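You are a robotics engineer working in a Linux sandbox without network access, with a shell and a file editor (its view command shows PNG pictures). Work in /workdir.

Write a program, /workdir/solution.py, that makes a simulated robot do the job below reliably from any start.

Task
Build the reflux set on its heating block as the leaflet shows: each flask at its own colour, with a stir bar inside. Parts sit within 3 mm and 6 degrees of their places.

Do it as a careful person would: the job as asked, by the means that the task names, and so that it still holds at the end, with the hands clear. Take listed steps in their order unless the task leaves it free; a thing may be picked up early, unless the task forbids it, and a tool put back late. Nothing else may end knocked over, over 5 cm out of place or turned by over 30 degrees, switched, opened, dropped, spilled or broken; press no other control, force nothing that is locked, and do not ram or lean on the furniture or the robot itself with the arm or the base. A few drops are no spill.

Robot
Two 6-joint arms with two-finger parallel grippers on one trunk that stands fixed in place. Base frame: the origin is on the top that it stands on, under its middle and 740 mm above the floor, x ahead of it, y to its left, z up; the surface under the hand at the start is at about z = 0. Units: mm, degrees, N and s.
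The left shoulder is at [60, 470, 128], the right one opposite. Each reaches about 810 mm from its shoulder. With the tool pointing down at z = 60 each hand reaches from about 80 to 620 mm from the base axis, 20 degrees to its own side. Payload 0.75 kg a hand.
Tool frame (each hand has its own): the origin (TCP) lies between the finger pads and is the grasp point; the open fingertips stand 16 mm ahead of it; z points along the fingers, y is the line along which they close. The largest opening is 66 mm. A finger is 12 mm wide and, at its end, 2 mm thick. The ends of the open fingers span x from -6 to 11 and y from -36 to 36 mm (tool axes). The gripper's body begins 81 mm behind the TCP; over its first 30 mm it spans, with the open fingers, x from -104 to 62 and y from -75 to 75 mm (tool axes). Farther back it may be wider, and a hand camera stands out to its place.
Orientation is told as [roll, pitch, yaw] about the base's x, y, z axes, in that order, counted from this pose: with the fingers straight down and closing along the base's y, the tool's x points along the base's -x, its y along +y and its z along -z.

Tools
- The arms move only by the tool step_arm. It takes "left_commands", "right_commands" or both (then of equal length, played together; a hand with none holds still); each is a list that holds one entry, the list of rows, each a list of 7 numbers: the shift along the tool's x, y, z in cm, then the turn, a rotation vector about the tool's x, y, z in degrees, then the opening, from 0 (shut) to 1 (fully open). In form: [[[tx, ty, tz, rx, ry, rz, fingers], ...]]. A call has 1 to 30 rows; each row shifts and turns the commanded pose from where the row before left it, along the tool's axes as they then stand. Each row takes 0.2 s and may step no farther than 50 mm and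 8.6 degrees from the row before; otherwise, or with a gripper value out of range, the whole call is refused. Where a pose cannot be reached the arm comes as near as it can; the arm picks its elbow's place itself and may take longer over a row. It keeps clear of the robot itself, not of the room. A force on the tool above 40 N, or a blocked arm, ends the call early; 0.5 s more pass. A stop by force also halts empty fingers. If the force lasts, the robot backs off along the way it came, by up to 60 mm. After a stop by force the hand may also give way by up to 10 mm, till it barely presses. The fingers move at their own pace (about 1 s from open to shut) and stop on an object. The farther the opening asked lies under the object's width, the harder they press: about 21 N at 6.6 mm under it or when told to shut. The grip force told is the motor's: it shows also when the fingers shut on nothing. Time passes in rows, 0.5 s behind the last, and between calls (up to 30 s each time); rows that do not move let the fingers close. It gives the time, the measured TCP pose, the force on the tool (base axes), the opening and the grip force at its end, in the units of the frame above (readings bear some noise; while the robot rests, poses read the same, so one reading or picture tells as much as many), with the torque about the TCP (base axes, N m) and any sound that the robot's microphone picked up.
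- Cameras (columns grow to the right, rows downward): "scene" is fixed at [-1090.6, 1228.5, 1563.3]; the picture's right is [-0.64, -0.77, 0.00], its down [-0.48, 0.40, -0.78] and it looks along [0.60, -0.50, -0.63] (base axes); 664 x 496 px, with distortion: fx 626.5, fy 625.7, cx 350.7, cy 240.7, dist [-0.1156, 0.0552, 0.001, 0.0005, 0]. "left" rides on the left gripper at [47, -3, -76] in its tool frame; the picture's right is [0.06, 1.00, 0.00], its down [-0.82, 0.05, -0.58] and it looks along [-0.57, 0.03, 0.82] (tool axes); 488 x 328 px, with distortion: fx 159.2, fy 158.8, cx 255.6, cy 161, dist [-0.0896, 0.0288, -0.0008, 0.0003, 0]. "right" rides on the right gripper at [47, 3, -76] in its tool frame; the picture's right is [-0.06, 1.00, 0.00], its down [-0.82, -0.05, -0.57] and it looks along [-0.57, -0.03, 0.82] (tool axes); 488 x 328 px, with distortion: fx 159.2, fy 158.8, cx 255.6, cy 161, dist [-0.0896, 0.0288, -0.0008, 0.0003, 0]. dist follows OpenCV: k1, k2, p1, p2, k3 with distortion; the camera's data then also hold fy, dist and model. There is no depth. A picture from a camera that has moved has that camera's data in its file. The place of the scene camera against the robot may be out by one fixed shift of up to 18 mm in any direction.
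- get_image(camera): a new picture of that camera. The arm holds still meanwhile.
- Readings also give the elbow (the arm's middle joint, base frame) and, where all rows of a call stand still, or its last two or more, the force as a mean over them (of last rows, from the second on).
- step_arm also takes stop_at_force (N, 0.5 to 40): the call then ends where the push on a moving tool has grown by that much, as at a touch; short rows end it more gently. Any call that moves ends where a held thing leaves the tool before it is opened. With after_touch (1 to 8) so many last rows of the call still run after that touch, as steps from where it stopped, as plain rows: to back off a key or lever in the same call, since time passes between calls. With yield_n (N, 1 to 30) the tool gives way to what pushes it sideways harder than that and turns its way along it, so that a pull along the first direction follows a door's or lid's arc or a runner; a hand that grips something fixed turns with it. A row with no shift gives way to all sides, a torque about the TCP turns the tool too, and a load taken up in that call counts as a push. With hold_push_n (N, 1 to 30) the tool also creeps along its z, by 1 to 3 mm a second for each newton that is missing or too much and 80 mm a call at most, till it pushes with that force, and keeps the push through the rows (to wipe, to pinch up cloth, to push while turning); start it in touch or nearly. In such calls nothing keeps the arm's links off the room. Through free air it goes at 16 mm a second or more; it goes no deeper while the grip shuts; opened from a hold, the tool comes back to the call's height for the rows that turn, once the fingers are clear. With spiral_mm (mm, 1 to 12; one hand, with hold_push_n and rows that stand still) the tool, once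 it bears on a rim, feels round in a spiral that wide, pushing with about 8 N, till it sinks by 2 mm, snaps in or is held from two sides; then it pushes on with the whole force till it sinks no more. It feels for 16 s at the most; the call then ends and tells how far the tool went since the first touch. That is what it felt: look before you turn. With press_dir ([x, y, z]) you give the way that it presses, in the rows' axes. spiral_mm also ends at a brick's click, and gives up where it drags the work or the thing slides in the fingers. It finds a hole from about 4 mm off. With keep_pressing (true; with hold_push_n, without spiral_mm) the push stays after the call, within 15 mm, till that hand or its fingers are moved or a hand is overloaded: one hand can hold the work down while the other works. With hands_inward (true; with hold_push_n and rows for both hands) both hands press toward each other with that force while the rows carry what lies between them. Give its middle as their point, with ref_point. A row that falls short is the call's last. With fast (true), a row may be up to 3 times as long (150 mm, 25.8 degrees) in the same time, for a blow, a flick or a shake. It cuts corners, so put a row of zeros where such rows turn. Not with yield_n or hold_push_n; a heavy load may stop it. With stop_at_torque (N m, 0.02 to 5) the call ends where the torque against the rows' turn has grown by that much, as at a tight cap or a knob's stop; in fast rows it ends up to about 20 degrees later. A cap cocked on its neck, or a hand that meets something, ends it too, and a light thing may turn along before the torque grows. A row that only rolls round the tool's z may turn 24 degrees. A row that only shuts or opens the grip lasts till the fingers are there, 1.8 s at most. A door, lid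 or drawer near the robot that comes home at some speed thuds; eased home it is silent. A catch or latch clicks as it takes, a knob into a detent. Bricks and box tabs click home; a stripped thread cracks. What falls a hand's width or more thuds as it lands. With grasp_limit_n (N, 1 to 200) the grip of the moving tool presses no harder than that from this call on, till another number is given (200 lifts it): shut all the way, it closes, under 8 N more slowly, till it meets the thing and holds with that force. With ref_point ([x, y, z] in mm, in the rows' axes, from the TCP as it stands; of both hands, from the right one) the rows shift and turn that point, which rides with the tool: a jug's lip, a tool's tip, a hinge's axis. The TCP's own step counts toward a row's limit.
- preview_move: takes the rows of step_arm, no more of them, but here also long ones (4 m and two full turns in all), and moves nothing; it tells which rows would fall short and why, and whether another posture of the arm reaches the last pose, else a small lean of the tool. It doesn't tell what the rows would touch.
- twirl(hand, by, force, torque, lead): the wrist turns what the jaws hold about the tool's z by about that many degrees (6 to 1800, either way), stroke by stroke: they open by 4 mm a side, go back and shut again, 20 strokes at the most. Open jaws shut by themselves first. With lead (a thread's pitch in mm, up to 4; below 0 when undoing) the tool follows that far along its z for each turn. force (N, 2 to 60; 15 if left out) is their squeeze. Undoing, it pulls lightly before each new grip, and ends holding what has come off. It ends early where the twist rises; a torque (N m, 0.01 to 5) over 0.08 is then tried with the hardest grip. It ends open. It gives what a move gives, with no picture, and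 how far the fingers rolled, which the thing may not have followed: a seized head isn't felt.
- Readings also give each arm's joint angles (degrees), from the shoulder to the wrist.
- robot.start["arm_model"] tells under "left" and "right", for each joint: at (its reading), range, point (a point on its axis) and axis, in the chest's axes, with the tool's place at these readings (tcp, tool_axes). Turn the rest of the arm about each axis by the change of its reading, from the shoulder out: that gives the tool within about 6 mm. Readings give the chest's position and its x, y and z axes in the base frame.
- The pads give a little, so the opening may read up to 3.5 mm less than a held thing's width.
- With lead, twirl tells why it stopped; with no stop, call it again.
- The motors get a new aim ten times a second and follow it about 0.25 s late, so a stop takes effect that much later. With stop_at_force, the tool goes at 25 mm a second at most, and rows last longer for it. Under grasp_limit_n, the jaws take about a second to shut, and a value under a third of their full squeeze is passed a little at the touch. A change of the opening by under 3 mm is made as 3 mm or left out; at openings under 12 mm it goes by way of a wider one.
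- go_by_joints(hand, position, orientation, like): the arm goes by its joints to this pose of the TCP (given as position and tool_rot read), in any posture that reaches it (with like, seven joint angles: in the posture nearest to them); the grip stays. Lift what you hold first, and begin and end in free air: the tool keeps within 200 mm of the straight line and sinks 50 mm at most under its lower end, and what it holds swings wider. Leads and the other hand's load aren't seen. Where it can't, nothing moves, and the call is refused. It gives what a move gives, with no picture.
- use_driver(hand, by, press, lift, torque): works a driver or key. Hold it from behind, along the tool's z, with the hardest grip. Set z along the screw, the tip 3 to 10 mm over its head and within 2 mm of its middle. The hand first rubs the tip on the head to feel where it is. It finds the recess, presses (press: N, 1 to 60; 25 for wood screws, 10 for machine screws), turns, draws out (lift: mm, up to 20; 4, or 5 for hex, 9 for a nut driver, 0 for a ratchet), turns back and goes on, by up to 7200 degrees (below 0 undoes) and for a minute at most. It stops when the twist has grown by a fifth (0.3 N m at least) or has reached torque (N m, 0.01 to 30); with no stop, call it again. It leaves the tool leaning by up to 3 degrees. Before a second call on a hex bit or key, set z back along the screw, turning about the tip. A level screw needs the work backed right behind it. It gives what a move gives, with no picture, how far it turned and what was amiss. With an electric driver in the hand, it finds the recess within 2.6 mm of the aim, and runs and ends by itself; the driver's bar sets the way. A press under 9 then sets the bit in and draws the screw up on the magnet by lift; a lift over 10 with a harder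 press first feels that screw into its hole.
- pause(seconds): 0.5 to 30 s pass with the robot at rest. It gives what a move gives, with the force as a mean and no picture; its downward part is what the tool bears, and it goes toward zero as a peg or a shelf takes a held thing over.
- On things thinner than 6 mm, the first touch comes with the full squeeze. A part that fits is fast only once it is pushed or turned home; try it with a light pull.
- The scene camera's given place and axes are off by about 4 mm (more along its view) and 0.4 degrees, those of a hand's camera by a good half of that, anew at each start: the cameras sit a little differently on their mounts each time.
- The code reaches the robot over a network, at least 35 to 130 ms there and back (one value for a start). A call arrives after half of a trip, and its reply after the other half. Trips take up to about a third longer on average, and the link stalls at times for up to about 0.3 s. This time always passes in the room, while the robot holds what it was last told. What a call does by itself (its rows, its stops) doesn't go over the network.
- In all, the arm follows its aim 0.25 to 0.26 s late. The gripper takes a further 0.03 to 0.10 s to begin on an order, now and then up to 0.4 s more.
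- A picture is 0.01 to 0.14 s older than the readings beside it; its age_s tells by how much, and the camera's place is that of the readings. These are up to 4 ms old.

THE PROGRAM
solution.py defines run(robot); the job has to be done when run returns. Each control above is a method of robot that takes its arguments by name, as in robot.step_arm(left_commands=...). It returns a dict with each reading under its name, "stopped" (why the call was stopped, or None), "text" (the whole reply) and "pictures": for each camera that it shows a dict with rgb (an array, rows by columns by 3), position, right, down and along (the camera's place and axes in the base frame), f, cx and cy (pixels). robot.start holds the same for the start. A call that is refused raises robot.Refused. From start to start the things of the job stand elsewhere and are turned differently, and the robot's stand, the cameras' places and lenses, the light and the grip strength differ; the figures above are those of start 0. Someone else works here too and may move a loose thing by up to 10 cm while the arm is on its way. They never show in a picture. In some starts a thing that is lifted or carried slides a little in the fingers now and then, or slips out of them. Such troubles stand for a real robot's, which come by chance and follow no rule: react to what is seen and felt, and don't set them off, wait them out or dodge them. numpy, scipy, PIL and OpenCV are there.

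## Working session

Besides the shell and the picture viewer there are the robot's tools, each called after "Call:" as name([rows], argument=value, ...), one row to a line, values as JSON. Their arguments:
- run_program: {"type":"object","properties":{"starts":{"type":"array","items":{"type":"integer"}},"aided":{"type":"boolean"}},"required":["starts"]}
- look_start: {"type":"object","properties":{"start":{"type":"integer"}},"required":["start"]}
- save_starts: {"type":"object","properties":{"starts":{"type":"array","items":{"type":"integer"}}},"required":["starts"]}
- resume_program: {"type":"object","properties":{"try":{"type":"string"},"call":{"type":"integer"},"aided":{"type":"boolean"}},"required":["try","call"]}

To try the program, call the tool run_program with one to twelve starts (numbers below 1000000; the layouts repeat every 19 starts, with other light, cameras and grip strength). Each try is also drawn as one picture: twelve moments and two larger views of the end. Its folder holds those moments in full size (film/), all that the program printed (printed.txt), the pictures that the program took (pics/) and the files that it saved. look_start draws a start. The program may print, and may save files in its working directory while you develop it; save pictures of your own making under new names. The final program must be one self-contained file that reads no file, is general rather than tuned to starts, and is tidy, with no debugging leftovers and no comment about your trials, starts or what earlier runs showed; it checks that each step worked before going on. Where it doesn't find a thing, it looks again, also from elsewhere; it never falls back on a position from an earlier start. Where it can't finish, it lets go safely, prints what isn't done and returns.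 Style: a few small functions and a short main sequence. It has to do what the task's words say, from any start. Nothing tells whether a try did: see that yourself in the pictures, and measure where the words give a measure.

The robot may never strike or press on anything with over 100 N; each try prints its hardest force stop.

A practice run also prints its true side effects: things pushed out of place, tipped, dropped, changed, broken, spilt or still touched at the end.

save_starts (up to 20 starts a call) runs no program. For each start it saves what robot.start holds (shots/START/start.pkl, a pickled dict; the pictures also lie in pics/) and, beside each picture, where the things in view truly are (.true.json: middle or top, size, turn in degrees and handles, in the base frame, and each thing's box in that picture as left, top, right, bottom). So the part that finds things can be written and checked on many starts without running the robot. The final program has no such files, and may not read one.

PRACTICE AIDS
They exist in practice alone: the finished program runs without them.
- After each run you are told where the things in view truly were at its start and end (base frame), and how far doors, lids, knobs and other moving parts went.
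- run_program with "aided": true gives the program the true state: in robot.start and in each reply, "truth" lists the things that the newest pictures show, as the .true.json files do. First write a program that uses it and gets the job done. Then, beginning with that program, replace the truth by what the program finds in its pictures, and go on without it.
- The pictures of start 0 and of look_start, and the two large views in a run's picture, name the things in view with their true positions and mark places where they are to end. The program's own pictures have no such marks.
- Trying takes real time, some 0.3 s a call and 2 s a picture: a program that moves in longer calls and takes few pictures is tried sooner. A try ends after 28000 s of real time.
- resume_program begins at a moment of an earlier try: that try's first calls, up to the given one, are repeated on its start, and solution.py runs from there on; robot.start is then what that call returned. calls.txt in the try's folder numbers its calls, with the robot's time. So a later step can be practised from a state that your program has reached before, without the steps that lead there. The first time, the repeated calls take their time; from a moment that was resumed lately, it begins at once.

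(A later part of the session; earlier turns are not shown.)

```bash
cd /workdir && cat src/a_core.py src/b_arm.py src/c_view.py
```

```text
"""Builds the reflux set on its heating block, using the two hand cameras.

Lengths are in mm and angles in degrees. A pose is a 4 x 4 matrix; most functions also take stacks of them.
"""
from collections import Counter, namedtuple
from contextlib import suppress
from copy import copy
from itertools import product

import cv2
import numpy as np
from numpy.linalg import inv, norm
from scipy.ndimage import maximum_filter
from scipy.spatial.transform import Rotation

X, Y, Z = np.eye(3)
def trace(*a): pass  #D
LOG = dict(views=[], moves=[], notes=[])  #D


class Failed(Exception):
    """A step did not work; the text says what went wrong."""


# ---------------------------------------------------------------- poses

def pose(place=(0, 0, 0), turn=(0, 0, 0)):
    place, turn = np.broadcast_arrays(np.array(place, float), np.array(turn, float))
    out = np.tile(np.eye(4), (*place.shape[:-1], 1, 1))
    out[..., :3, :3] = Rotation.from_rotvec(np.radians(turn).reshape(-1, 3)).as_matrix().reshape(*place.shape, 3)
    out[..., :3, 3] = place
    return out


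def shift(axis, length):
    return pose(np.multiply.outer(length, axis))


def spin(axis, angle):
    return pose(turn=np.multiply.outer(angle, axis))


def carry(frame, points):
    return points @ frame[..., :3, :3].swapaxes(-1, -2) + frame[..., None, :3, 3]


def at(frame, point):
    return frame[..., :3, :3] @ point + frame[..., :3, 3]


def turn_of(frame):
    return Rotation.from_matrix(frame[:3, :3]).as_rotvec(degrees=True)


def unit(vectors):
    return vectors / (norm(vectors, axis=-1, keepdims=True) + 1e-9)


def tilt_of(frame):
    return np.degrees(np.arccos(np.clip(frame[..., 2, 2], -1, 1)))


# ---------------------------------------------------------------- kinematics

DOWN = spin(Y, 180)
UPPER_ARM, FOREARM = np.hypot(60, 300), 300
TOOL = pose((199.5, 0, 0), (0, 90, 0))
JOINT_LOW, JOINT_HIGH = np.array([[-170, -98, 20, -165, 16, -169], [170, 66, 150, 165, 121, 169]])


def leaning(heading, lean):
    """The fingers point down and lean toward the heading, with the camera on their underside."""
    return spin(Z, heading) @ spin(Y, -lean) @ DOWN


def shoulder(side):
    return np.array([60, 470 * side, 127.9])


def links(side, joints):
    """Poses of the upper arm, the forearm and the tool."""
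    q = np.moveaxis(joints, -1, 0)
    upper = pose(shoulder(side)) @ spin(Z, -side * q[0]) @ spin(Y, q[1])
    fore = upper @ pose((60, 0, 300)) @ spin(Y, q[2] - 90) @ spin(X, -side * q[3])
    return upper, fore, fore @ shift(X, FOREARM) @ spin(Y, q[4]) @ spin(X, -side * q[5]) @ TOOL


def solve(side, tool):
    """Joint angles for a tool pose, with the elbow up."""
    wrist = tool @ inv(TOOL)
    x, y, z = np.moveaxis(wrist[..., :3, 3] - shoulder(side), -1, 0)
    span = np.clip(np.sqrt(x * x + y * y + z * z), 10, UPPER_ARM + FOREARM - 0.01)
    heading, rise = np.degrees(np.arctan2(y, x)), np.degrees(np.arctan2(z, np.hypot(x, y)))
    upper = rise + np.degrees(np.arccos((span ** 2 + UPPER_ARM ** 2 - FOREARM ** 2) / (2 * span * UPPER_ARM)))
    fore = rise - np.degrees(np.arccos((span ** 2 + FOREARM ** 2 - UPPER_ARM ** 2) / (2 * span * FOREARM)))
    m = spin(Y, fore) @ spin(Z, -heading) @ wrist
    roll, bend, twist = np.degrees([np.arctan2(m[..., 1, 0], -m[..., 2, 0]), np.arccos(np.clip(m[..., 0, 0], -1, 1)),
                                    np.arctan2(m[..., 0, 1], m[..., 0, 2])])
    lift = np.degrees(np.arctan2(300, 60)) - upper
    return np.stack([-side * heading, lift, 90 - lift - fore, -side * roll, bend, -side * twist], -1)


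# ---------------------------------------------------------------- moving an arm

OPEN, SHUT = 66, 3.5
FRICTION = np.array([0.25, 0.58, 0.45, 0.14, 0.12, 0.28])  # how far each joint trails its aim while it turns
ARM_ERRORS = [0.5, 0.5, 0.5, 3, 2, 3] + [3, 3, 3, 0.15, 0.15, 0.15] + [5, 5, 1.5, 0.3, 0.3]  # usual sizes, see Arm.adopt


class Arm:
    """Keeps track of one arm's commanded and true joints and steers it through its friction."""

    def __init__(self, robot, name, side):
        self.robot, self.name, self.side = robot, name, side
        self.adopt(np.zeros(len(ARM_ERRORS)))
        self.sag, self.sense, self.bias = np.array([0, 1.0, 0.6, 0, 0, 0]), np.zeros(6), np.zeros(3)
        self.opening, self.load, self.hold, self.grip = OPEN, None, None, None  # grip: the load's pose in the tool frame
        self.read(robot.start)
        self.bias = robot.start["pictures"][name]["position"] - at(self.tool, (47, -2.8 * side, -75.7))
        place = np.add(robot.start[name + "_position"], 15 * Z)
        self.aim = solve(side, pose(place) @ DOWN)
        self.read(robot.go_by_joints(hand=name, position=place.tolist(), orientation=[0, 0, 0]))

    def adopt(self, errors):
        """Takes on the errors of the joint readings, of the camera's place and of the arm's own place."""
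        self.offset, self.mount = errors[:6], pose(errors[6:9], errors[9:12])
        self.base = pose(shoulder(self.side) + errors[12:15], (*errors[15:], 0)) @ pose(-shoulder(self.side))

    def links(self, joints):
        return [self.base @ link for link in links(self.side, joints)]

    def solve(self, tool):
        return solve(self.side, inv(self.base) @ tool)

    def read(self, reply):
        turn = Rotation.from_euler("xyz", reply[self.name + "_tool_rot"], degrees=True).as_rotvec(degrees=True)
        self.motors = solve(self.side, pose(reply[self.name + "_position"] + self.bias, turn) @ DOWN)
        self.gap = reply[self.name + "_finger_gap"]

    @property
    def joints(self):
        return self.motors + self.offset

    @property
    def tool(self):
        return self.links(self.joints)[2]

    def send(self, aims, rest=2):
        """Runs through commanded joint angles, one a row, and rests for some rows."""
        aims = [*aims, *rest * aims[-1:]]
        for first in range(0, len(aims), 30):
            tools = links(self.side, np.array([self.aim, *aims[first:first + 30]]))[2]
            rows = [[*(step[:3, 3] / 10).round(6).tolist(), *turn_of(step).round(6).tolist(), float(self.opening / OPEN)]
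                    for step in inv(tools[:-1]) @ tools[1:]]
            reply = self.robot.step_arm(**{self.name + "_commands": [rows]})
            self.read(reply)
            self.aim = aims[first + len(rows) - 1]
            if "measured one" in reply["text"] or np.abs(self.aim - self.motors)[:3].max() > 5:
                self.aim, self.sense = self.motors, np.zeros(6)
            if reply["stopped"]:
                raise Failed(f"the {self.name} arm was stopped: {reply['stopped']}")

    def lead(self, change):
        """How far the aim has to be ahead of each joint for a change of their angles."""
        self.sense = np.where(np.abs(change) > 0.04, np.sign(change), self.sense)
        return self.sense * FRICTION

    def follow(self, path, pace=40):
        """Moves through true joint angles, at most pace mm a row, and learns how far the joints sag."""
        aims, before = [self.aim], self.joints
        for start, goal in zip([before, *path], path):
            aim = goal - self.offset + self.lead(goal - start) - self.sag
            tools = links(self.side, np.linspace(aims[-1], aim, 13))[2]
            longest = max(max(norm(step[:3, 3]), 5.5 * norm(turn_of(step))) for step in inv(tools[:-1]) @ tools[1:])
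            aims += list(np.linspace(aims[-1], aim, int(12 * longest / pace) + 2)[1:])
        self.send(aims[1:])
        turned = (self.joints - before) * self.sense > 0.3
        self.sag += turned * np.repeat((0.7, 0.25), 3) * (self.joints - path[-1]).clip(-0.6, 0.6)

    def slide(self, tool, pace=15):
        """Moves the tool along a straight line."""
        way = inv(self.tool) @ tool
        shares = np.linspace(0, 1, int(norm(way[:3, 3]) / pace) + 2)[1:, None]
        self.follow(self.solve(self.tool @ pose(shares * way[:3, 3], shares * turn_of(way))), pace)

    def nudge(self, change):
        """Turns the joints a little farther than they are aimed."""
        aim = self.aim - self.sense * FRICTION + change
        self.send(list(np.linspace(self.aim, aim + self.lead(change), 3)[1:]))

    def close_in(self, tool, point, way, halts):
        """Brings a point of the hand along a way toward its place in a tool pose, halting so many mm short of it.

        The wrist, which has the least friction, takes up the errors across the way.
        """
        for halt in halts:
            error = at(tool, point) - at(self.tool, point)
            wanted = 0.7 * error + (0.3 * error @ way - halt) * way
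            moves = np.array([10 * (self.solve(shift(way, 1) @ self.tool) - self.joints),
                              (0, 0, 0, 1, 0, -np.cos(np.radians(self.joints[4]))), (0, 0, 0, 0, 1, 0)])
            slopes = 100 * (at(self.links(self.joints + moves / 100)[2], point) - at(self.tool, point))
            self.nudge(np.linalg.solve(slopes @ slopes.T + 0.2 * np.eye(3), slopes @ wanted) @ moves)
            trace("close", halt, at(self.tool, point) - at(tool, point) + halt * way)  #D

    def lower(self, depth, push):
        """Goes straight down by depth, or until what it touches holds it back by push mm, and stops pressing."""
        sent, lag = 0, 0
        while lag < push and sent < depth:
            step, before = min(push + 1.5 - lag, depth - sent, 8), self.tool
            self.nudge(self.solve(shift(Z, -step) @ before) - self.joints)
            short = step - (before - self.tool)[2, 3]
            sent, lag = sent + step, short + (lag if short > step / 2 else 0)
            trace("lower", sent, at(self.tool, self.grip[:3, 3]))  #D
        self.sense = np.zeros(6)
        self.send([self.motors - self.sag], 1)

    def fingers(self, opening):
        self.opening = min(opening, OPEN)
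        self.send([self.aim])

    def look(self):
        return View(self, self.robot.get_image(camera=self.name)["pictures"][self.name])


# ---------------------------------------------------------------- pictures and fitting shapes to them

FINGER = np.array([(10, 1, 10), (14, 30, -30), (28, 24, -50), (-5, 40, -62), (-50, 28, -78), (-30, 10, -44), (-3, 1, 15)])


class View:
    """A hand camera's picture, scaled so that its usual grey is (1, 1, 1), with the fingers masked."""

    def __init__(self, arm, picture):
        self.arm, self.motors = arm, arm.motors
        self.centre, self.focus = np.array([picture["cx"], picture["cy"]]) - 0.5, np.array([picture["f"], picture["fy"]])
        self.distortion = picture["dist"]
        axes = Rotation.from_matrix(np.transpose([picture[name] for name in ("right", "down", "along")]))
        self.on_tool = inv(links(arm.side, arm.motors)[2]) @ pose(picture["position"], axes.as_rotvec(degrees=True))
        self.correct()
        rgb = cv2.GaussianBlur(np.float32(picture["rgb"]), (0, 0), 0.7) + 1
        self.clear = self.beside_fingers(rgb.max(2))
        free = rgb[self.clear > 0]
        self.rgb = rgb / (np.median(free / free.mean(1, keepdims=True), axis=0) * np.median(free.mean(1)))

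    def beside_fingers(self, level):
        """A mask of what lies outside the fingers' outlines and the dark patches that join them."""
        outlines = np.zeros(level.shape, np.uint8)
        for side in (1, -1):
            cv2.fillPoly(outlines, [np.int32(self.from_hand().project((FINGER + self.arm.gap / 2 * Y) * (1, side, 1)))], 1)
        dark = cv2.morphologyEx(np.uint8(level < 0.36 * np.percentile(level, 80)), cv2.MORPH_OPEN, np.ones((5, 5)))
        patches = cv2.connectedComponents(dark | outlines)[1]
        return cv2.erode(np.uint8(~np.isin(patches, patches[outlines > 0])), np.ones((3, 3)))

    def correct(self):
        self.tool = self.arm.links(self.motors + self.arm.offset)[2]
        self.camera = self.tool @ self.arm.mount @ self.on_tool

    def moved(self, change):
        other = copy(self)
        other.camera = change @ self.camera
        return other

    def from_hand(self):
        """The same picture with the camera placed in the tool's frame, for what the hand holds."""
        return self.moved(inv(self.tool))

    def project(self, points):
        local = (points - self.camera[:3, 3]) @ self.camera[:3, :3]
        x, y = np.moveaxis(local[..., :2] / np.maximum(local[..., 2:], 0.3 * norm(local, axis=-1, keepdims=True)), -1, 0)
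        k1, k2, p1, p2, k3 = self.distortion
        r = x * x + y * y
        scale = 1 + r * (k1 + r * (k2 + r * k3)) + 2 * (p1 * y + p2 * x)
        pixels = np.stack([x * scale + p2 * r, y * scale + p1 * r], -1) * self.focus + self.centre
        return np.where(local[..., 2:] > 0.35 * norm(local, axis=-1, keepdims=True), pixels, -1000)

    def sample(self, pixels):
        """Colours at a grid of pixels, and whether the room is seen there."""
        pixels = np.float32(pixels)
        if not pixels.size:
            return np.ones((*pixels.shape[:2], 3)), np.zeros(pixels.shape[:2], bool)
        return (cv2.remap(self.rgb, pixels, None, cv2.INTER_LINEAR, borderMode=cv2.BORDER_REPLICATE),
                cv2.remap(self.clear, pixels, None, cv2.INTER_NEAREST) > 0)

    def hidden(self, points, solids, beyond=0.5):
        sights = unit(self.camera[:3, 3] - points)[:, None] * (beyond + np.linspace(0, 11, 16)[:, None] ** 2)
        return distance(solids, points[:, None] + sights).min(1) < 0


def is_colour(tint):
    return np.abs(tint).max(1) > 0.5


def match(view, shape, frame, reach, solids=()):
    """Looks across each edge of the shape that no solid hides for the picture's edge, up to reach pixels away.

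    An edge is a point, its direction, the way outward and a tint: how its inside differs in colour from its
    outside, or zero if that isn't known. Gives the points, the pixels found, the normals and weights.
    """
    points, along, outward, tint = shape.edges(at(inv(frame), view.camera[:3, 3]))
    pixels, ahead, beside = view.project(carry(frame, np.array([points, points + along / 9, points + outward / 9])))
    normals = unit(ahead - pixels)[:, ::-1] * (1, -1)
    normals *= np.where(((beside - pixels) * normals).sum(1, keepdims=True) < 0, -1, 1)
    steps = np.arange(-reach - 1, reach + 1.1, 0.5)
    colour, clear = view.sample(pixels[:, None] + normals[:, None] * steps[:, None])
    fall = (colour[:, :-2] - colour[:, 2:]) * (clear[:, :-2] & clear[:, 2:])[..., None]
    slope = np.where(tint.any(1)[:, None], np.einsum("nsc,nc->ns", fall, unit(tint)), norm(fall, axis=2))
    middle, steps = slope[:, 1:-1], steps[2:-2]
    peaks = middle * ((middle >= slope[:, :-2]) & (middle >= slope[:, 2:]) & (slope[:, :-2] * slope[:, 2:] > 0))
    best, each = (np.sqrt(peaks.clip(0)) * np.exp(-0.5 * (steps / reach) ** 2)).argmax(1), np.arange(len(points))
    before, peak, after = (slope[each, best + k] for k in range(3))
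    found = steps[best] + 0.25 * (before - after) / np.minimum(before - 2 * peak + after, -1e-6)
    weights = (peaks[each, best] / np.where(is_colour(tint), 0.05, 0.15)).clip(0, 1)
    seen = clear[:, np.abs(np.arange(clear.shape[1]) - clear.shape[1] // 2) <= 3].all(1)
    seen &= ~view.hidden(carry(frame, points), solids)
    weights[weights < 0.2] = 0
    return points[seen], (pixels + normals * found[:, None])[seen], normals[seen], weights[seen]


def misses(view, frame, matches):
    points, pixels, normals, _ = matches
    return ((view.project(carry(frame, points)) - pixels) * normals).sum(1)


def descend(errors, values, weights, slack, scale):
    """Robust least squares in which each value is expected to be zero within its slack."""
    for _ in range(3):
        now = errors(values)
        slopes = np.array([(errors(values + step) - now) / 0.01 for step in 0.01 * np.eye(len(values))])
        weighted = slopes * weights / (1 + (now / scale) ** 2)
        information = weighted @ slopes.T + np.diag(1 / np.square(slack))
        values = values - np.linalg.solve(information, weighted @ now + values / np.square(slack))
    return values


def fit(shape, frame, views, slack, solids=(), axes=None, reaches=(5, 3, 2, 2)):
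    """Moves a shape's pose until its edges lie on those of the views.

    slack says how far it may shift along and turn about the axes (by default the base's, through its middle).
    Gives the pose and the share of its edges that were found there.
    """
    axes = pose(at(frame, shape.middle)) if axes is None else axes
    values, solids = np.zeros(6), [solid for solid in solids if distance([solid], frame[:3, 3]) < 149]

    def placed(v):
        return axes @ pose(v[:3], v[3:]) @ inv(axes) @ frame

    for reach in reaches:
        found = [match(view, shape, placed(values), reach, solids) for view in views]
        weights = np.concatenate([m[3] for m in found])

        def errors(v):
            there = placed(v)
            return np.concatenate([misses(view, there, m) for view, m in zip(views, found)])

        values = descend(errors, values, weights, slack, reach / 4)
    hits = (np.abs(errors(values)) < 0.8) & (weights > 0)
    LOG['share'] = hits.sum() / max(len(hits), min(20 * len(views), 40))  #D
    return placed(values), hits.sum() / max(len(hits), min(20 * len(views), 40))


# ---------------------------------------------------------------- the heating block

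TINTS = {"red": (2, -1, -1), "blue": (-1, 0, 1), "green": (-1, 2, -1), "yellow": (1, 1, -2), "pink": (3, -3, 0),
         "bright": (0.1, 0.1, 0.1), "dark": (-0.1, -0.1, -0.1), "plain": (0, 0, 0), "": (0, 0, 0)}
BLOCK_TOP, WELL_FLOOR = 62, 46
WELLS = {"red": 68, "blue": 0, "green": -68}
PROBE_HOLE = -120


class Block:
    """The block's edges. Its origin is on the table under the middle well; x points away from the labels."""

    middle = np.array([0, 0, BLOCK_TOP])

    def __init__(self):
        self.rows = []
        angles = np.radians(np.arange(0, 360, 15))
        for colour, y in WELLS.items():
            self.outline([(21.9 * np.cos(a), y + 21.9 * np.sin(a), BLOCK_TOP) for a in angles])
            label = (-38.6, -15.85), (-26.3, -15.85), (-26.3, 15.85), (-38.6, 15.85)
            self.outline([(x, y + aside, BLOCK_TOP) for x, aside in label], colour, closed=False, pitch=3)
        top, step = ((-1, -101.5), (1, -101.5), (1, 108.1), (-1, 108.1)), ((-1, -104), (-1, -137.2), (1, -137.2), (1, -104))
        self.outline([(37.85 * a, y, BLOCK_TOP) for a, y in top], closed=False)
        self.outline([(37.85 * a, y, 58) for a, y in step], closed=False)
        self.outline([(60 * a, y, 32.3) for a, y in ((-1, -147), (1, -147), (1, 123), (-1, 123))])
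        for low, high in ((-101, -85), (-51, -17), (17, 51), (85, 108)):
            self.outline([(-37.85, high, BLOCK_TOP), (-37.85, low, BLOCK_TOP)], closed=False)
        self.rows = np.array(self.rows).swapaxes(0, 1)

    def outline(self, corners, tint="", closed=True, pitch=7):
        corners = np.array(corners + corners[:closed], float)
        for a, b in zip(corners, corners[1:]):
            count = int(norm(b - a) / pitch) + 1
            self.rows += [(a + (b - a) * (k + 0.5) / count, unit(b - a), np.cross(unit(b - a), Z), TINTS[tint])
                          for k in range(count)]

    def edges(self, eye):
        points = self.rows[0]
        on_the_way = points + (eye - points) * ((BLOCK_TOP - 4 - points[:, 2:]) / (eye[2] - points[:, 2:]))
        hidden = (points[:, 2] < 40) & (np.abs(on_the_way[:, :2] - (0, -14)) < (40, 125)).all(1)
        return self.rows[:, ~hidden]


BLOCK = Block()
BLOCK_BULK = [((-60, -147, 0), (60, 123, 33)), ((-38, -138, 0), (38, 109, 62)), ((-12, -169, 0), (12, 145, 2)),
              ((-5, -162, 0), (5, 138, 6)), ((-76, -128, 0), (-60, -102, 30))]


def showing(rgb, look):
    """How strongly pixels show a look: a brightness, or a hue that is 0 for grey and for other hues."""
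    level = rgb.mean(-1)
    if look in ("bright", "dark"):
        return np.log(level.clip(0.3, 2.2)) * (1 if look == "bright" else -1)
    r, g, b = np.moveaxis(rgb, -1, 0) / (level + 0.15)
    if look == "pink":
        return 2 * np.minimum(r + b - 2 * g, 2 * (r - g)).clip(0, 0.25) * (np.maximum(r, b) - g < 0.45)
    return {"red": r - np.maximum(g, b) - np.abs(g - b), "green": g - np.maximum(r, b), "blue": b - np.maximum(r, g),
            "yellow": np.minimum(r, g) - b}[look].clip(0, 0.5)


def find_block(view):
    """The block's pose as one view has it, or None: first by its three labels, then by its edges."""
    x, y = np.meshgrid(np.arange(60, 480, 2.0), np.arange(-200, 320, 2.0), indexing="ij")
    colour, clear = view.sample(view.project(np.stack([x, y, np.full_like(x, BLOCK_TOP - 2)], -1)))
    marks = {name: cv2.blur(np.float32(showing(colour, name).clip(0, 0.25) * clear), (13, 7)) for name in WELLS}
    best = (0.06, None)
    for yaw in range(-30, 31, 2):
        steps = {name: np.int32(np.rint(-(spin(Z, yaw) @ [-33, well, 0, 0])[:2] / 2)) for name, well in WELLS.items()}
        score = np.min([np.roll(marks[name], steps[name], (0, 1)) for name in WELLS], axis=0)
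        score = cv2.blur(score, (5, 3))
        if score.max() > best[0]:
            best = (score.max(), pose((x.flat[score.argmax()], y.flat[score.argmax()], 0), yaw * Z))
    if best[1] is None:
        return None
    frame, share = fit(BLOCK, best[1], [view], (20, 20, 15, 4, 4, 4), reaches=(7, 6, 4, 3, 2, 2))
    return frame if share > 0.55 else None


def calibrate(arms, sightings):
    """Finds the joint offsets and camera places with which all (view, pose) sightings show one upright block."""
    first = sightings[0][1]
    guess = pose(first[:3, 3] * (1, 1, 0), turn_of(first) * Z)
    slack = [50, 50, 10] + 2 * ARM_ERRORS
    views, values = [view for view, _ in sightings], np.zeros(len(slack))
    found = [match(view, BLOCK, frame, 2) for view, frame in sightings]

    def adopt(v):
        for arm, own in zip(arms, np.split(v[3:], 2)):
            arm.adopt(own)
        for view in views:
            view.correct()
        return pose((v[0], v[1], 0)) @ guess @ spin(Z, v[2])

    def errors(v):
        block = adopt(v)
        return np.concatenate([misses(view, block, m) for view, m in zip(views, found)])

    for scale in (20, 3, 0.7, 0.4):
        values = descend(errors, values, np.concatenate([m[3] for m in found]) / 2, slack, scale)
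        if scale < 1:
            found = [match(view, BLOCK, adopt(values), 2) for view in views]
    return adopt(values)
```

```bash
cd /workdir && cat src/d_parts.py src/e_plan.py
```

```text
# ---------------------------------------------------------------- the parts

Stance = namedtuple("Stance", "tilt foot look z sure")
Hold = namedtuple("Hold", "cost width bite tool")


class Kind:
    """A kind of round part, with its z axis up as it stands when built in.

    profile: from the foot round the outside, as (z, radius, look of the stretch that begins there); a stretch
        whose look is "" gives no dependable edge
    bulk: drums (from z, to z, radius) that hold it
    stances: ways it can rest, the steadiest first, as (tilt, height of its foot, look and z of the spot that shows it,
        share of its edges that has to be found for it to count as seen)
    holds: ways to grip it
    """

    def __init__(self, name, profile, bulk, stances, holds):
        self.name, self.bulk, self.stances = name, bulk, [Stance(*stance) for stance in stances]
        self.sure = min(stance.sure for stance in self.stances)
        self.holds = sorted(holds, key=lambda hold: hold.cost)
        self.width = self.holds[0].width
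        self.balls = np.array([(0, 0, z, min(r, (high - low) / 2 + 3)) for low, high, r in bulk
                               for z in np.linspace(low + min(r, (high - low) / 2), high - min(r, (high - low) / 2), 4)])
        self.corners = np.array([row[:2] for row in profile], float)
        self.looks = [row[2] for row in profile[:-1]]
        self.length = self.corners[:, 0].max()
        self.middle = self.length / 2 * Z

    def radius(self, z):
        outside = self.corners[:self.corners[:, 0].argmax() + 1]
        return np.interp(z, outside[:, 0], outside[:, 1], left=0, right=0)

    def edges(self, eye):
        """The outline and the rings that are seen from the eye."""
        rows, runs = [], unit(np.diff(self.corners, axis=0))
        far, bearing = np.hypot(eye[0], eye[1]) + 1e-6, np.arctan2(eye[1], eye[0])
        tints = np.array([TINTS[look] for look in self.looks], float)

        def add(z, r, angle, along, outward, tint):
            out = np.stack([np.cos(angle), np.sin(angle), 0 * angle], -1)
            along = np.cross(Z, out) if along is None else along[0] * Z + along[1] * out
            points = z[:, None] * Z + r[:, None] * out
            rows.append(np.array([points, along, outward[0] * Z + outward[1] * out, tint + 0 * out]))

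        for k, (dz, dr) in enumerate(runs):
            count = int(norm(self.corners[k + 1] - self.corners[k]) / 2.5) + 1
            z, r = np.linspace(self.corners[k], self.corners[k + 1], 2 * count + 1)[1::2].T
            grazing = (r + dr * (eye[2] - z) / max(dz, 1e-6)) / far
            if self.looks[k] and dz > 0.1 and np.abs(grazing).max() < 0.95:
                for side in (1, -1):
                    add(z, r, bearing + side * np.arccos(grazing), (dz, dr), (-dr, dz), tints[k])
        for k in range(1, len(runs)):
            z, r = self.corners[k]
            angle = bearing + np.linspace(0, 2 * np.pi, int(2 * r) + 4, endpoint=False)
            below, above = (dz * (far * np.cos(angle - bearing) - r) > dr * (eye[2] - z) for dz, dr in runs[k - 1:k + 1])
            marked = below & above & (tints[k - 1] != tints[k]).any()
            for seen, outward, tint in ((below & ~above & bool(self.looks[k - 1]), runs[k - 1], tints[k - 1]),
                                        (above & ~below & bool(self.looks[k]), -runs[k], tints[k]),
                                        (marked, runs[k - 1] + runs[k], tints[k - 1] - tints[k])):
                add(np.full(seen.sum(), z), np.full(seen.sum(), r), angle[seen], None, outward, tint)
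        rows = np.concatenate(rows, axis=1)
        sight = rows[0][:, None] + unit(eye - rows[0])[:, None] * np.arange(2, 80, 2)[:, None]
        return rows[:, ~(norm(sight[..., :2], axis=-1) < self.radius(sight[..., 2]) - 0.3).any(1)]


def holds(z, width, bite, best, extra=0):
    """Grips across a part at a height z, so far ahead of the TCP, with the fingers leaning to its axis by about best."""
    return [Hold(extra + abs(lean - best) / 30 + flip / 120, width, bite,
                 shift(Z, z) @ leaning(0, lean) @ spin(Z, flip) @ pose((-1, 0, -bite)))
            for lean in range(best % 10 + 20, 146, 10) for flip in (0, 180)]


def end_holds(z, width, radius):
    """Grips that close along a part's axis, about a height z and at a radius from the axis."""
    return [Hold(4, width, 12, shift(Z, z) @ leaning(0, 90) @ spin(Z, twist) @ pose((-1, 0, -12 - radius)))
            for twist in (90, 270)]


def flask(colour):
    return Kind(colour + " flask",
                [(0, 0, ""), (0, 17, ""), (5, 21, ""), (10, 21, ""), (20, 18.3, colour), (35.8, 12.7, "plain"),
                 (45.2, 9.3, "plain"), (66.5, 9.7, ""), (68, 10.6, "bright"), (68, 7.0, "dark"), (50, 6.3, "")],
                [(0, 24, 21), (24, 42, 16), (42, 68, 10)], [(0, 0, colour, 27, 0.45), (100.6, 21.9, colour, 27, 0.45)],
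                holds(60, 19, 7, 40))


FLASKS = {colour: flask(colour) for colour in WELLS}
BAR = Kind("stir bar",
           [(0, 0, "plain"), (0.3, 1.55, "plain"), (1.2, 2.85, "plain"), (2.5, 3.7, "plain"), (4, 4, "plain"),
            (21, 4, "plain"), (22.5, 3.7, "plain"), (23.8, 2.85, "plain"), (24.7, 1.55, "plain"), (25, 0, "")],
           [(0, 25, 4)], [(90, 4, "bright", 12.5, 0.62), (0, 5.5, "socket", 19, 0.42)],
           holds(17, 8, 12, 75) + holds(20, 8, 12, 65, 1.5) + end_holds(12.5, 25, 0))
THERMOMETER = Kind("thermometer",
                   [(0, 0, "plain"), (0, 1.3, "plain"), (25, 1.4, "yellow"), (25.2, 6.8, "yellow"), (49.6, 7, "yellow"),
                    (49.7, 13.6, "yellow"), (61, 14, "yellow"), (61, 12, "plain"), (61, 0, "")],
                   [(0, 25, 2), (25, 50, 7), (50, 61, 14)], [(76, 1.5, "yellow", 46, 0.38), (0, 8.5, "yellow", 50, 0.38)],
                   holds(55.5, 28, 6, 55) + holds(36, 14, 8, 90, 3) + end_holds(55.3, 11.4, 12.5))
CONDENSER = Kind("condenser",
                 [(0, 0, "plain"), (0, 6.3, "plain"), (20, 7.1, ""), (20.2, 10.7, "blue"), (27, 10.7, ""),
                  (28, 14, ""), (93, 14, ""), (98, 9.7, "plain"), (118.5, 9.8, ""), (120, 10.6, "bright"),
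                  (120, 7.0, "dark"), (102, 6.3, "")],
                 [(0, 20, 7.5), (20, 98, 14), (98, 120, 10)], [(90, 14, "blue", 23.5, 0.38), (0, 10, "dark", 120, 0.38)],
                 holds(70, 28, 4, 45) + holds(50, 28, 4, 75, 3))
TUBE = Kind("guard tube",
            [(0, 0, "plain"), (0, 6.3, "plain"), (19, 7.1, ""), (21.7, 9.6, "pink"), (51.6, 9.6, ""),
             (55, 11, ""), (61, 3.7, "plain"), (68, 3.7, "plain"), (68, 0, "")],
            [(0, 19, 7.5), (19, 60, 11), (60, 68, 4)],
            [(90, 11, "pink", 36, 0.34), (0, 0, "pink", 36, 0.3), (45, 4.5, "pink", 36, 0.38)],
            holds(40, 22, 7, 55) + holds(50, 22, 7, 55, 1.5))


class Part:
    def __init__(self, kind, frame, share=1):
        self.kind, self.frame, self.share, self.tries = kind, frame, share, []

    @property
    def middle(self):
        return self.frame[:3, 3] + self.frame[:3, 2] * self.kind.length / 2

    @property
    def stance(self):
        return min(self.kind.stances, key=lambda stance: abs(stance.tilt - tilt_of(self.frame)))

    def solids(self):
        return [drum(self.frame, *size) for size in self.kind.bulk]


def contrast(kind, frame, views, shifts, blur):
    """How well the views show the kind's edges at a pose, for each shift of it; blur is the leeway in mm."""
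    total, count = np.zeros(len(shifts)), np.zeros(len(shifts))
    for view in views:
        points, along, outward, tint = kind.edges(at(inv(frame), view.camera[:3, 3]))[:, ::2]
        points, along, outward = carry(frame, points), along @ frame[:3, :3].T, outward @ frame[:3, :3].T
        sight = points - view.camera[:3, 3]
        across = unit(np.cross(sight, along)) * np.maximum(blur, norm(sight, axis=1, keepdims=True) / 130)
        across *= np.where((across * outward).sum(1, keepdims=True) < 0, -1, 1)
        inner, clear = view.sample(view.project(shifts[:, None] + points - across))
        outer, also = view.sample(view.project(shifts[:, None] + points + across))
        fall = (inner - outer) / (inner + outer + 0.4).mean(2, keepdims=True)
        as_tinted = (fall * unit(tint)).sum(2) / np.where(is_colour(tint), 0.05, 0.15)
        strength = np.where(tint.any(1), as_tinted, norm(fall, axis=2) / 0.4)
        total += (np.tanh(strength) * (clear & also)).sum(1)
        count += (clear & also).sum(1)
    return total / (count + 15)


def likeliest(kind, frames, shifts, views, blur):
    """The poses, each with the best of the shifts, in order of how well the views show the kind there."""
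    scores = np.array([contrast(kind, frame, views, shifts, blur) for frame in frames])
    return [pose(shifts[scores[k].argmax()]) @ frames[k] for k in np.argsort(-scores.max(1))]


def best_fit(kind, frames, views, *arguments):
    return max((fit(kind, frame, views, *arguments) for frame in frames), key=lambda pair: pair[1])


def stance_slack(frame):
    """How far a resting part's pose may be from its stance."""
    tilt = tilt_of(frame)
    return (8, 8, 2, 0.7, 0.7, 0.1) if tilt < 10 else (8, 8, 2, 1, 1, 8) if tilt > 70 else (8, 8, 4, 6, 6, 8)


def lock_on(kind, stance, spot, views, solids, within):
    """The best fitting pose of a part that rests in a stance with its spot near a point, and the share of edges found."""
    step = max(2, within / 4)
    headings = np.arange(0, 1 if stance.tilt == 0 else 180 if kind is BAR else 360, 15)
    frames = shift(Z, stance.foot) @ spin(Z, headings) @ spin(Y, stance.tilt)
    frames = pose((spot - at(frames, stance.z * Z)) * (1, 1, 0)) @ frames
    offsets = np.arange(-within, within + 0.1, step)
    ranked = likeliest(kind, frames, combinations(offsets, offsets, [0]).T, views[:4], 0.8 * step)
    second = [frame for frame in ranked if frame[:2, 2] @ ranked[0][:2, 2] < -0.3] or frames
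    return best_fit(kind, (ranked[0], second[0]), views, stance_slack(frames[0]), solids)


# ---------------------------------------------------------------- keeping clear of things

def box(frame, low, high):
    """A solid: the way into its own frame, its half sizes and the radius of its upright edges."""
    return inv(frame @ pose(np.add(low, high) / 2)), np.subtract(high, low) / 2, 0


def drum(frame, low, high, radius):
    return inv(frame @ shift(Z, (low + high) / 2)), np.array([0, 0, (high - low) / 2]), radius


def distance(solids, points):
    """How far points are outside the nearest solid, up to 150 mm."""
    flat = np.float32(points).reshape(-1, 3)
    nearest = np.full(len(flat), 150, np.float32)
    for inward, half, radius in solids:
        x, y, z = np.abs(np.float32(inward[:3, :3]) @ flat.T + np.float32(inward[:3, 3:])) - np.float32(half)[:, None]
        around = np.sqrt(x.clip(0) ** 2 + y.clip(0) ** 2) + np.maximum(x, y).clip(None, 0) - radius
        nearest = np.minimum(nearest, np.sqrt(around.clip(0) ** 2 + z.clip(0) ** 2) + np.maximum(around, z).clip(None, 0))
    return nearest.reshape(np.shape(points)[:-1])


def hand_balls(opening):
    """The gripper as balls (x, y, z, radius) in the tool frame."""
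    slices = [(14.5, -4.5, 6.5, 1.5), (8, -3.5, 7.5, 2.5), (0, -3, 8, 4), (-10, -4, 10, 6), (-22, -5, 11, 9),
              (-40, -8, 14, 13), (-62, -10, 14, 15)]
    fingers = [(x, side * (opening / 2 + r), z, r) for z, low, high, r in slices for x in np.linspace(low, high, 3)
               for side in (1, -1)]
    rail = [(x, y, -87, 17) for x in (-10, 10) for y in range(-66, 67, 22)]
    body = [(-6, 0, z, 42) for z in (-125, -160, -200)]
    return np.array(fingers + rail + body + [(-55, 0, -118, 30), (-85, 0, -118, 30), (53, 0, -83, 14), (38, 0, -100, 18)])


ROBOT = [drum(np.eye(4), 0, 55, 62), drum(np.eye(4), 0, 125, 50), drum(pose(100 * Z, -22 * Y), 0, 700, 35),
         *(drum(pose(shoulder(side) * (1, 1, 0)), 0, high, r) for side in (1, -1) for high, r in ((20, 120), (190, 75)))]
APPROACH = 45
FOREARM_BALLS = np.array([(x, 0, 0, 40) for x in range(40, 301, 43)])


def arm_balls(arm, joints, opening=None):
    """Centres and radii of balls that cover the forearm and the hand: as it is, or empty with a given opening."""
    _, fore, tool = arm.links(joints)
    hand = hand_balls(arm.gap if opening is None else opening)
    if arm.load and opening is None:
        balls = arm.load.kind.balls
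        hand = np.r_[hand, np.c_[carry(arm.grip, balls[:, :3]), balls[:, 3]]]
    centres = np.concatenate([carry(tool, hand[:, :3]), carry(fore, FOREARM_BALLS[:, :3])], -2)
    return centres, np.r_[hand[:, 3], FOREARM_BALLS[:, 3]]


def arm_solids(arm, tool):
    """Solids round the fingers, the hand and the forearm at a tool pose."""
    fore = arm.links(arm.solve(tool))[1]
    return [box(tool, (-12, -45, -75), (16, 45, 16)), box(tool, (-115, -85, -240), (68, 85, -70)),
            drum(fore @ spin(Y, 90), 0, 340, 45)]


def room(arm, joints, solids, opening=None):
    """The gap between the arm and the solids or the table in each posture; fingertips may go down to the table."""
    gaps = np.full(joints.shape[:-1], -99.0)
    valid = ((joints > JOINT_LOW - 3) & (joints < JOINT_HIGH + 3)).all(-1)
    if valid.any():
        centres, radii = arm_balls(arm, joints[valid], opening)
        gaps[valid] = (np.minimum(distance(solids, centres), centres[..., 2] + 10 * (radii < 8)) - radii).min(-1)
    return gaps


def strain(joints):
    """A cost that grows as joints near the ends of their ranges."""
    margin = np.minimum(joints - JOINT_LOW, JOINT_HIGH - joints)
    return ((1 - margin / 15).clip(0) ** 2).sum(-1) + 99 * (margin < 0).any(-1)


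def effort(start, goal):
    return norm((goal - start) * (1, 1, 0.8, 0.5, 0.5, 0.35), axis=-1)


def ways_out(arm, joints):
    """No waypoint, or one that is raised and drawn back from a posture."""
    tool = arm.links(joints)[2]
    inward = unit((shoulder(arm.side) - tool[:3, 3]) * (1, 1, 0))
    outs = arm.solve(np.array([pose(up * Z + pull * inward) @ tool @ shift(Z, -back) for up, pull, back in
                               ((40, 0, 0), (90, 0, 0), (30, 0, 50), (100, 40, 60), (170, 30, 0), (220, 100, 0))]))
    return [[]] + [[out] for out in outs if strain(out) < 50]


def ways_round(arm, goal):
    """No waypoint, or one high above the middle of the way, with the hand turned to any side."""
    place = (arm.tool + arm.links(goal)[2])[:3, 3] / 2
    turns = spin(Z, np.arange(0, 360, 30)) @ pose(turn=turn_of(arm.tool))
    overs = arm.solve(np.concatenate([pose((*place[:2], z)) @ turns for z in (190, 300)]))
    return [[], [parking(arm)]] + [[over] for over in overs if strain(over) < 50]


def travel(arm, goal, solids):
    """Goes to the joint angles by a short way that keeps high and well clear, and keeps a flask upright."""
    def roughness(a, b):
        key = (*a, *b)
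        if key not in known:
            way = np.linspace(a, b, int(effort(a, b) / 1.2) + 3)
            away = np.array([effort(start, way), effort(way, goal)])
            wanted, gaps = np.minimum(25, (ends[:, None] + 1.2 * away).min(0)), room(arm, way, solids)
            low = (np.minimum(85, 4 * away.min(0)) - room(arm, way, [])).clip(0).max()
            tilt = (tilt_of(arm.links(way)[2] @ arm.grip).max() - tilt_of(arm.tool @ arm.grip)).clip(0) if spills else 0
            barred = (gaps < np.minimum(wanted, 10) - 4).any() or tilt > 28
            known[key] = 1e4 * barred + 6 * (wanted - gaps).clip(0).max() + low + 2 * tilt
        return known[key]

    start, known, best = arm.joints, {}, (1e4, None)
    ends, spills = room(arm, np.array([start, goal]), solids), bool(arm.load) and arm.load.kind in FLASKS.values()
    paths = [np.array([start, *first, *between, *last, goal])
             for first, between, last in product(ways_out(arm, start), ways_round(arm, goal), ways_out(arm, goal))]
    for cost, path in sorted(((effort(p[:-1], p[1:]).sum() + 10 * len(p), p) for p in paths), key=lambda pair: pair[0]):
        for a, b in zip(path, path[1:]):
            cost += roughness(a, b) if cost < best[0] else 0
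        best = min(best, (cost, path), key=lambda pair: pair[0])
    if best[1] is None:
        raise Failed(f"the {arm.name} arm has no clear way")
    for corner in best[1][1:]:
        arm.follow([corner])


def back_off(arm, solids):
    """Draws the hand back or up, whichever leaves more room, unless it is in free air."""
    if room(arm, arm.joints[None], solids)[0] < 15:
        back = np.maximum(-arm.tool[:3, 2], (-1, -1, 0.1))
        tools = pose(np.multiply.outer(np.linspace(0.15, 1, 7), APPROACH * unit(np.array([back, back + Z, Z])))) @ arm.tool
        crowding = (15 - room(arm, arm.solve(tools), solids)).clip(0) ** 2
        arm.slide(tools[-1, (crowding.sum(0) * (1, 1.3, 1.3)).argmin()], 12)


def parking(arm):
    return arm.solve(pose((280, 470 * arm.side, 260)) @ leaning(0, 20))


def combinations(*axes):
    return np.array(list(product(*axes)), float).T


def viewpoint(arm, point, solids, earlier=(), ranges=(50, 85, 130), leans=(0, 18, 36), along=np.zeros(3)):
    """Joint angles for a near, clear look at a point: along a given line, or unlike the earlier views."""
    heading, lean, away = combinations(range(0, 360, 15), leans, ranges)
    tools = pose(point) @ leaning(heading, lean) @ pose(np.outer(away + 76, (0.2, 0, -1)) + (-47, 0, 76))
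    joints, eyes = arm.solve(tools), at(tools, (47, 0, -76))
    sights = unit(eyes - point)
    cost = effort(arm.joints, joints) / 60 + strain(joints) + (away - ranges[0]) / 70 - 8 * np.abs(sights @ along)
    cost += 2 * (distance(solids, point + sights[:, None] * np.arange(35, 130, 10)[:, None]).min(1) < 4)
    for view in earlier:
        apart = np.degrees(np.arccos((sights @ unit(view.camera[:3, 3] - point)).clip(-1, 1)))
        cost += 4 * (1 - apart / 45).clip(0) ** 2
    gaps = room(arm, joints, solids)
    cost += (25 - gaps).clip(0) / 10 + 99 * (gaps < 14)
    if cost.min() > 50:
        raise Failed(f"the {arm.name} hand cannot look there")
    return joints[cost.argmin()]
```

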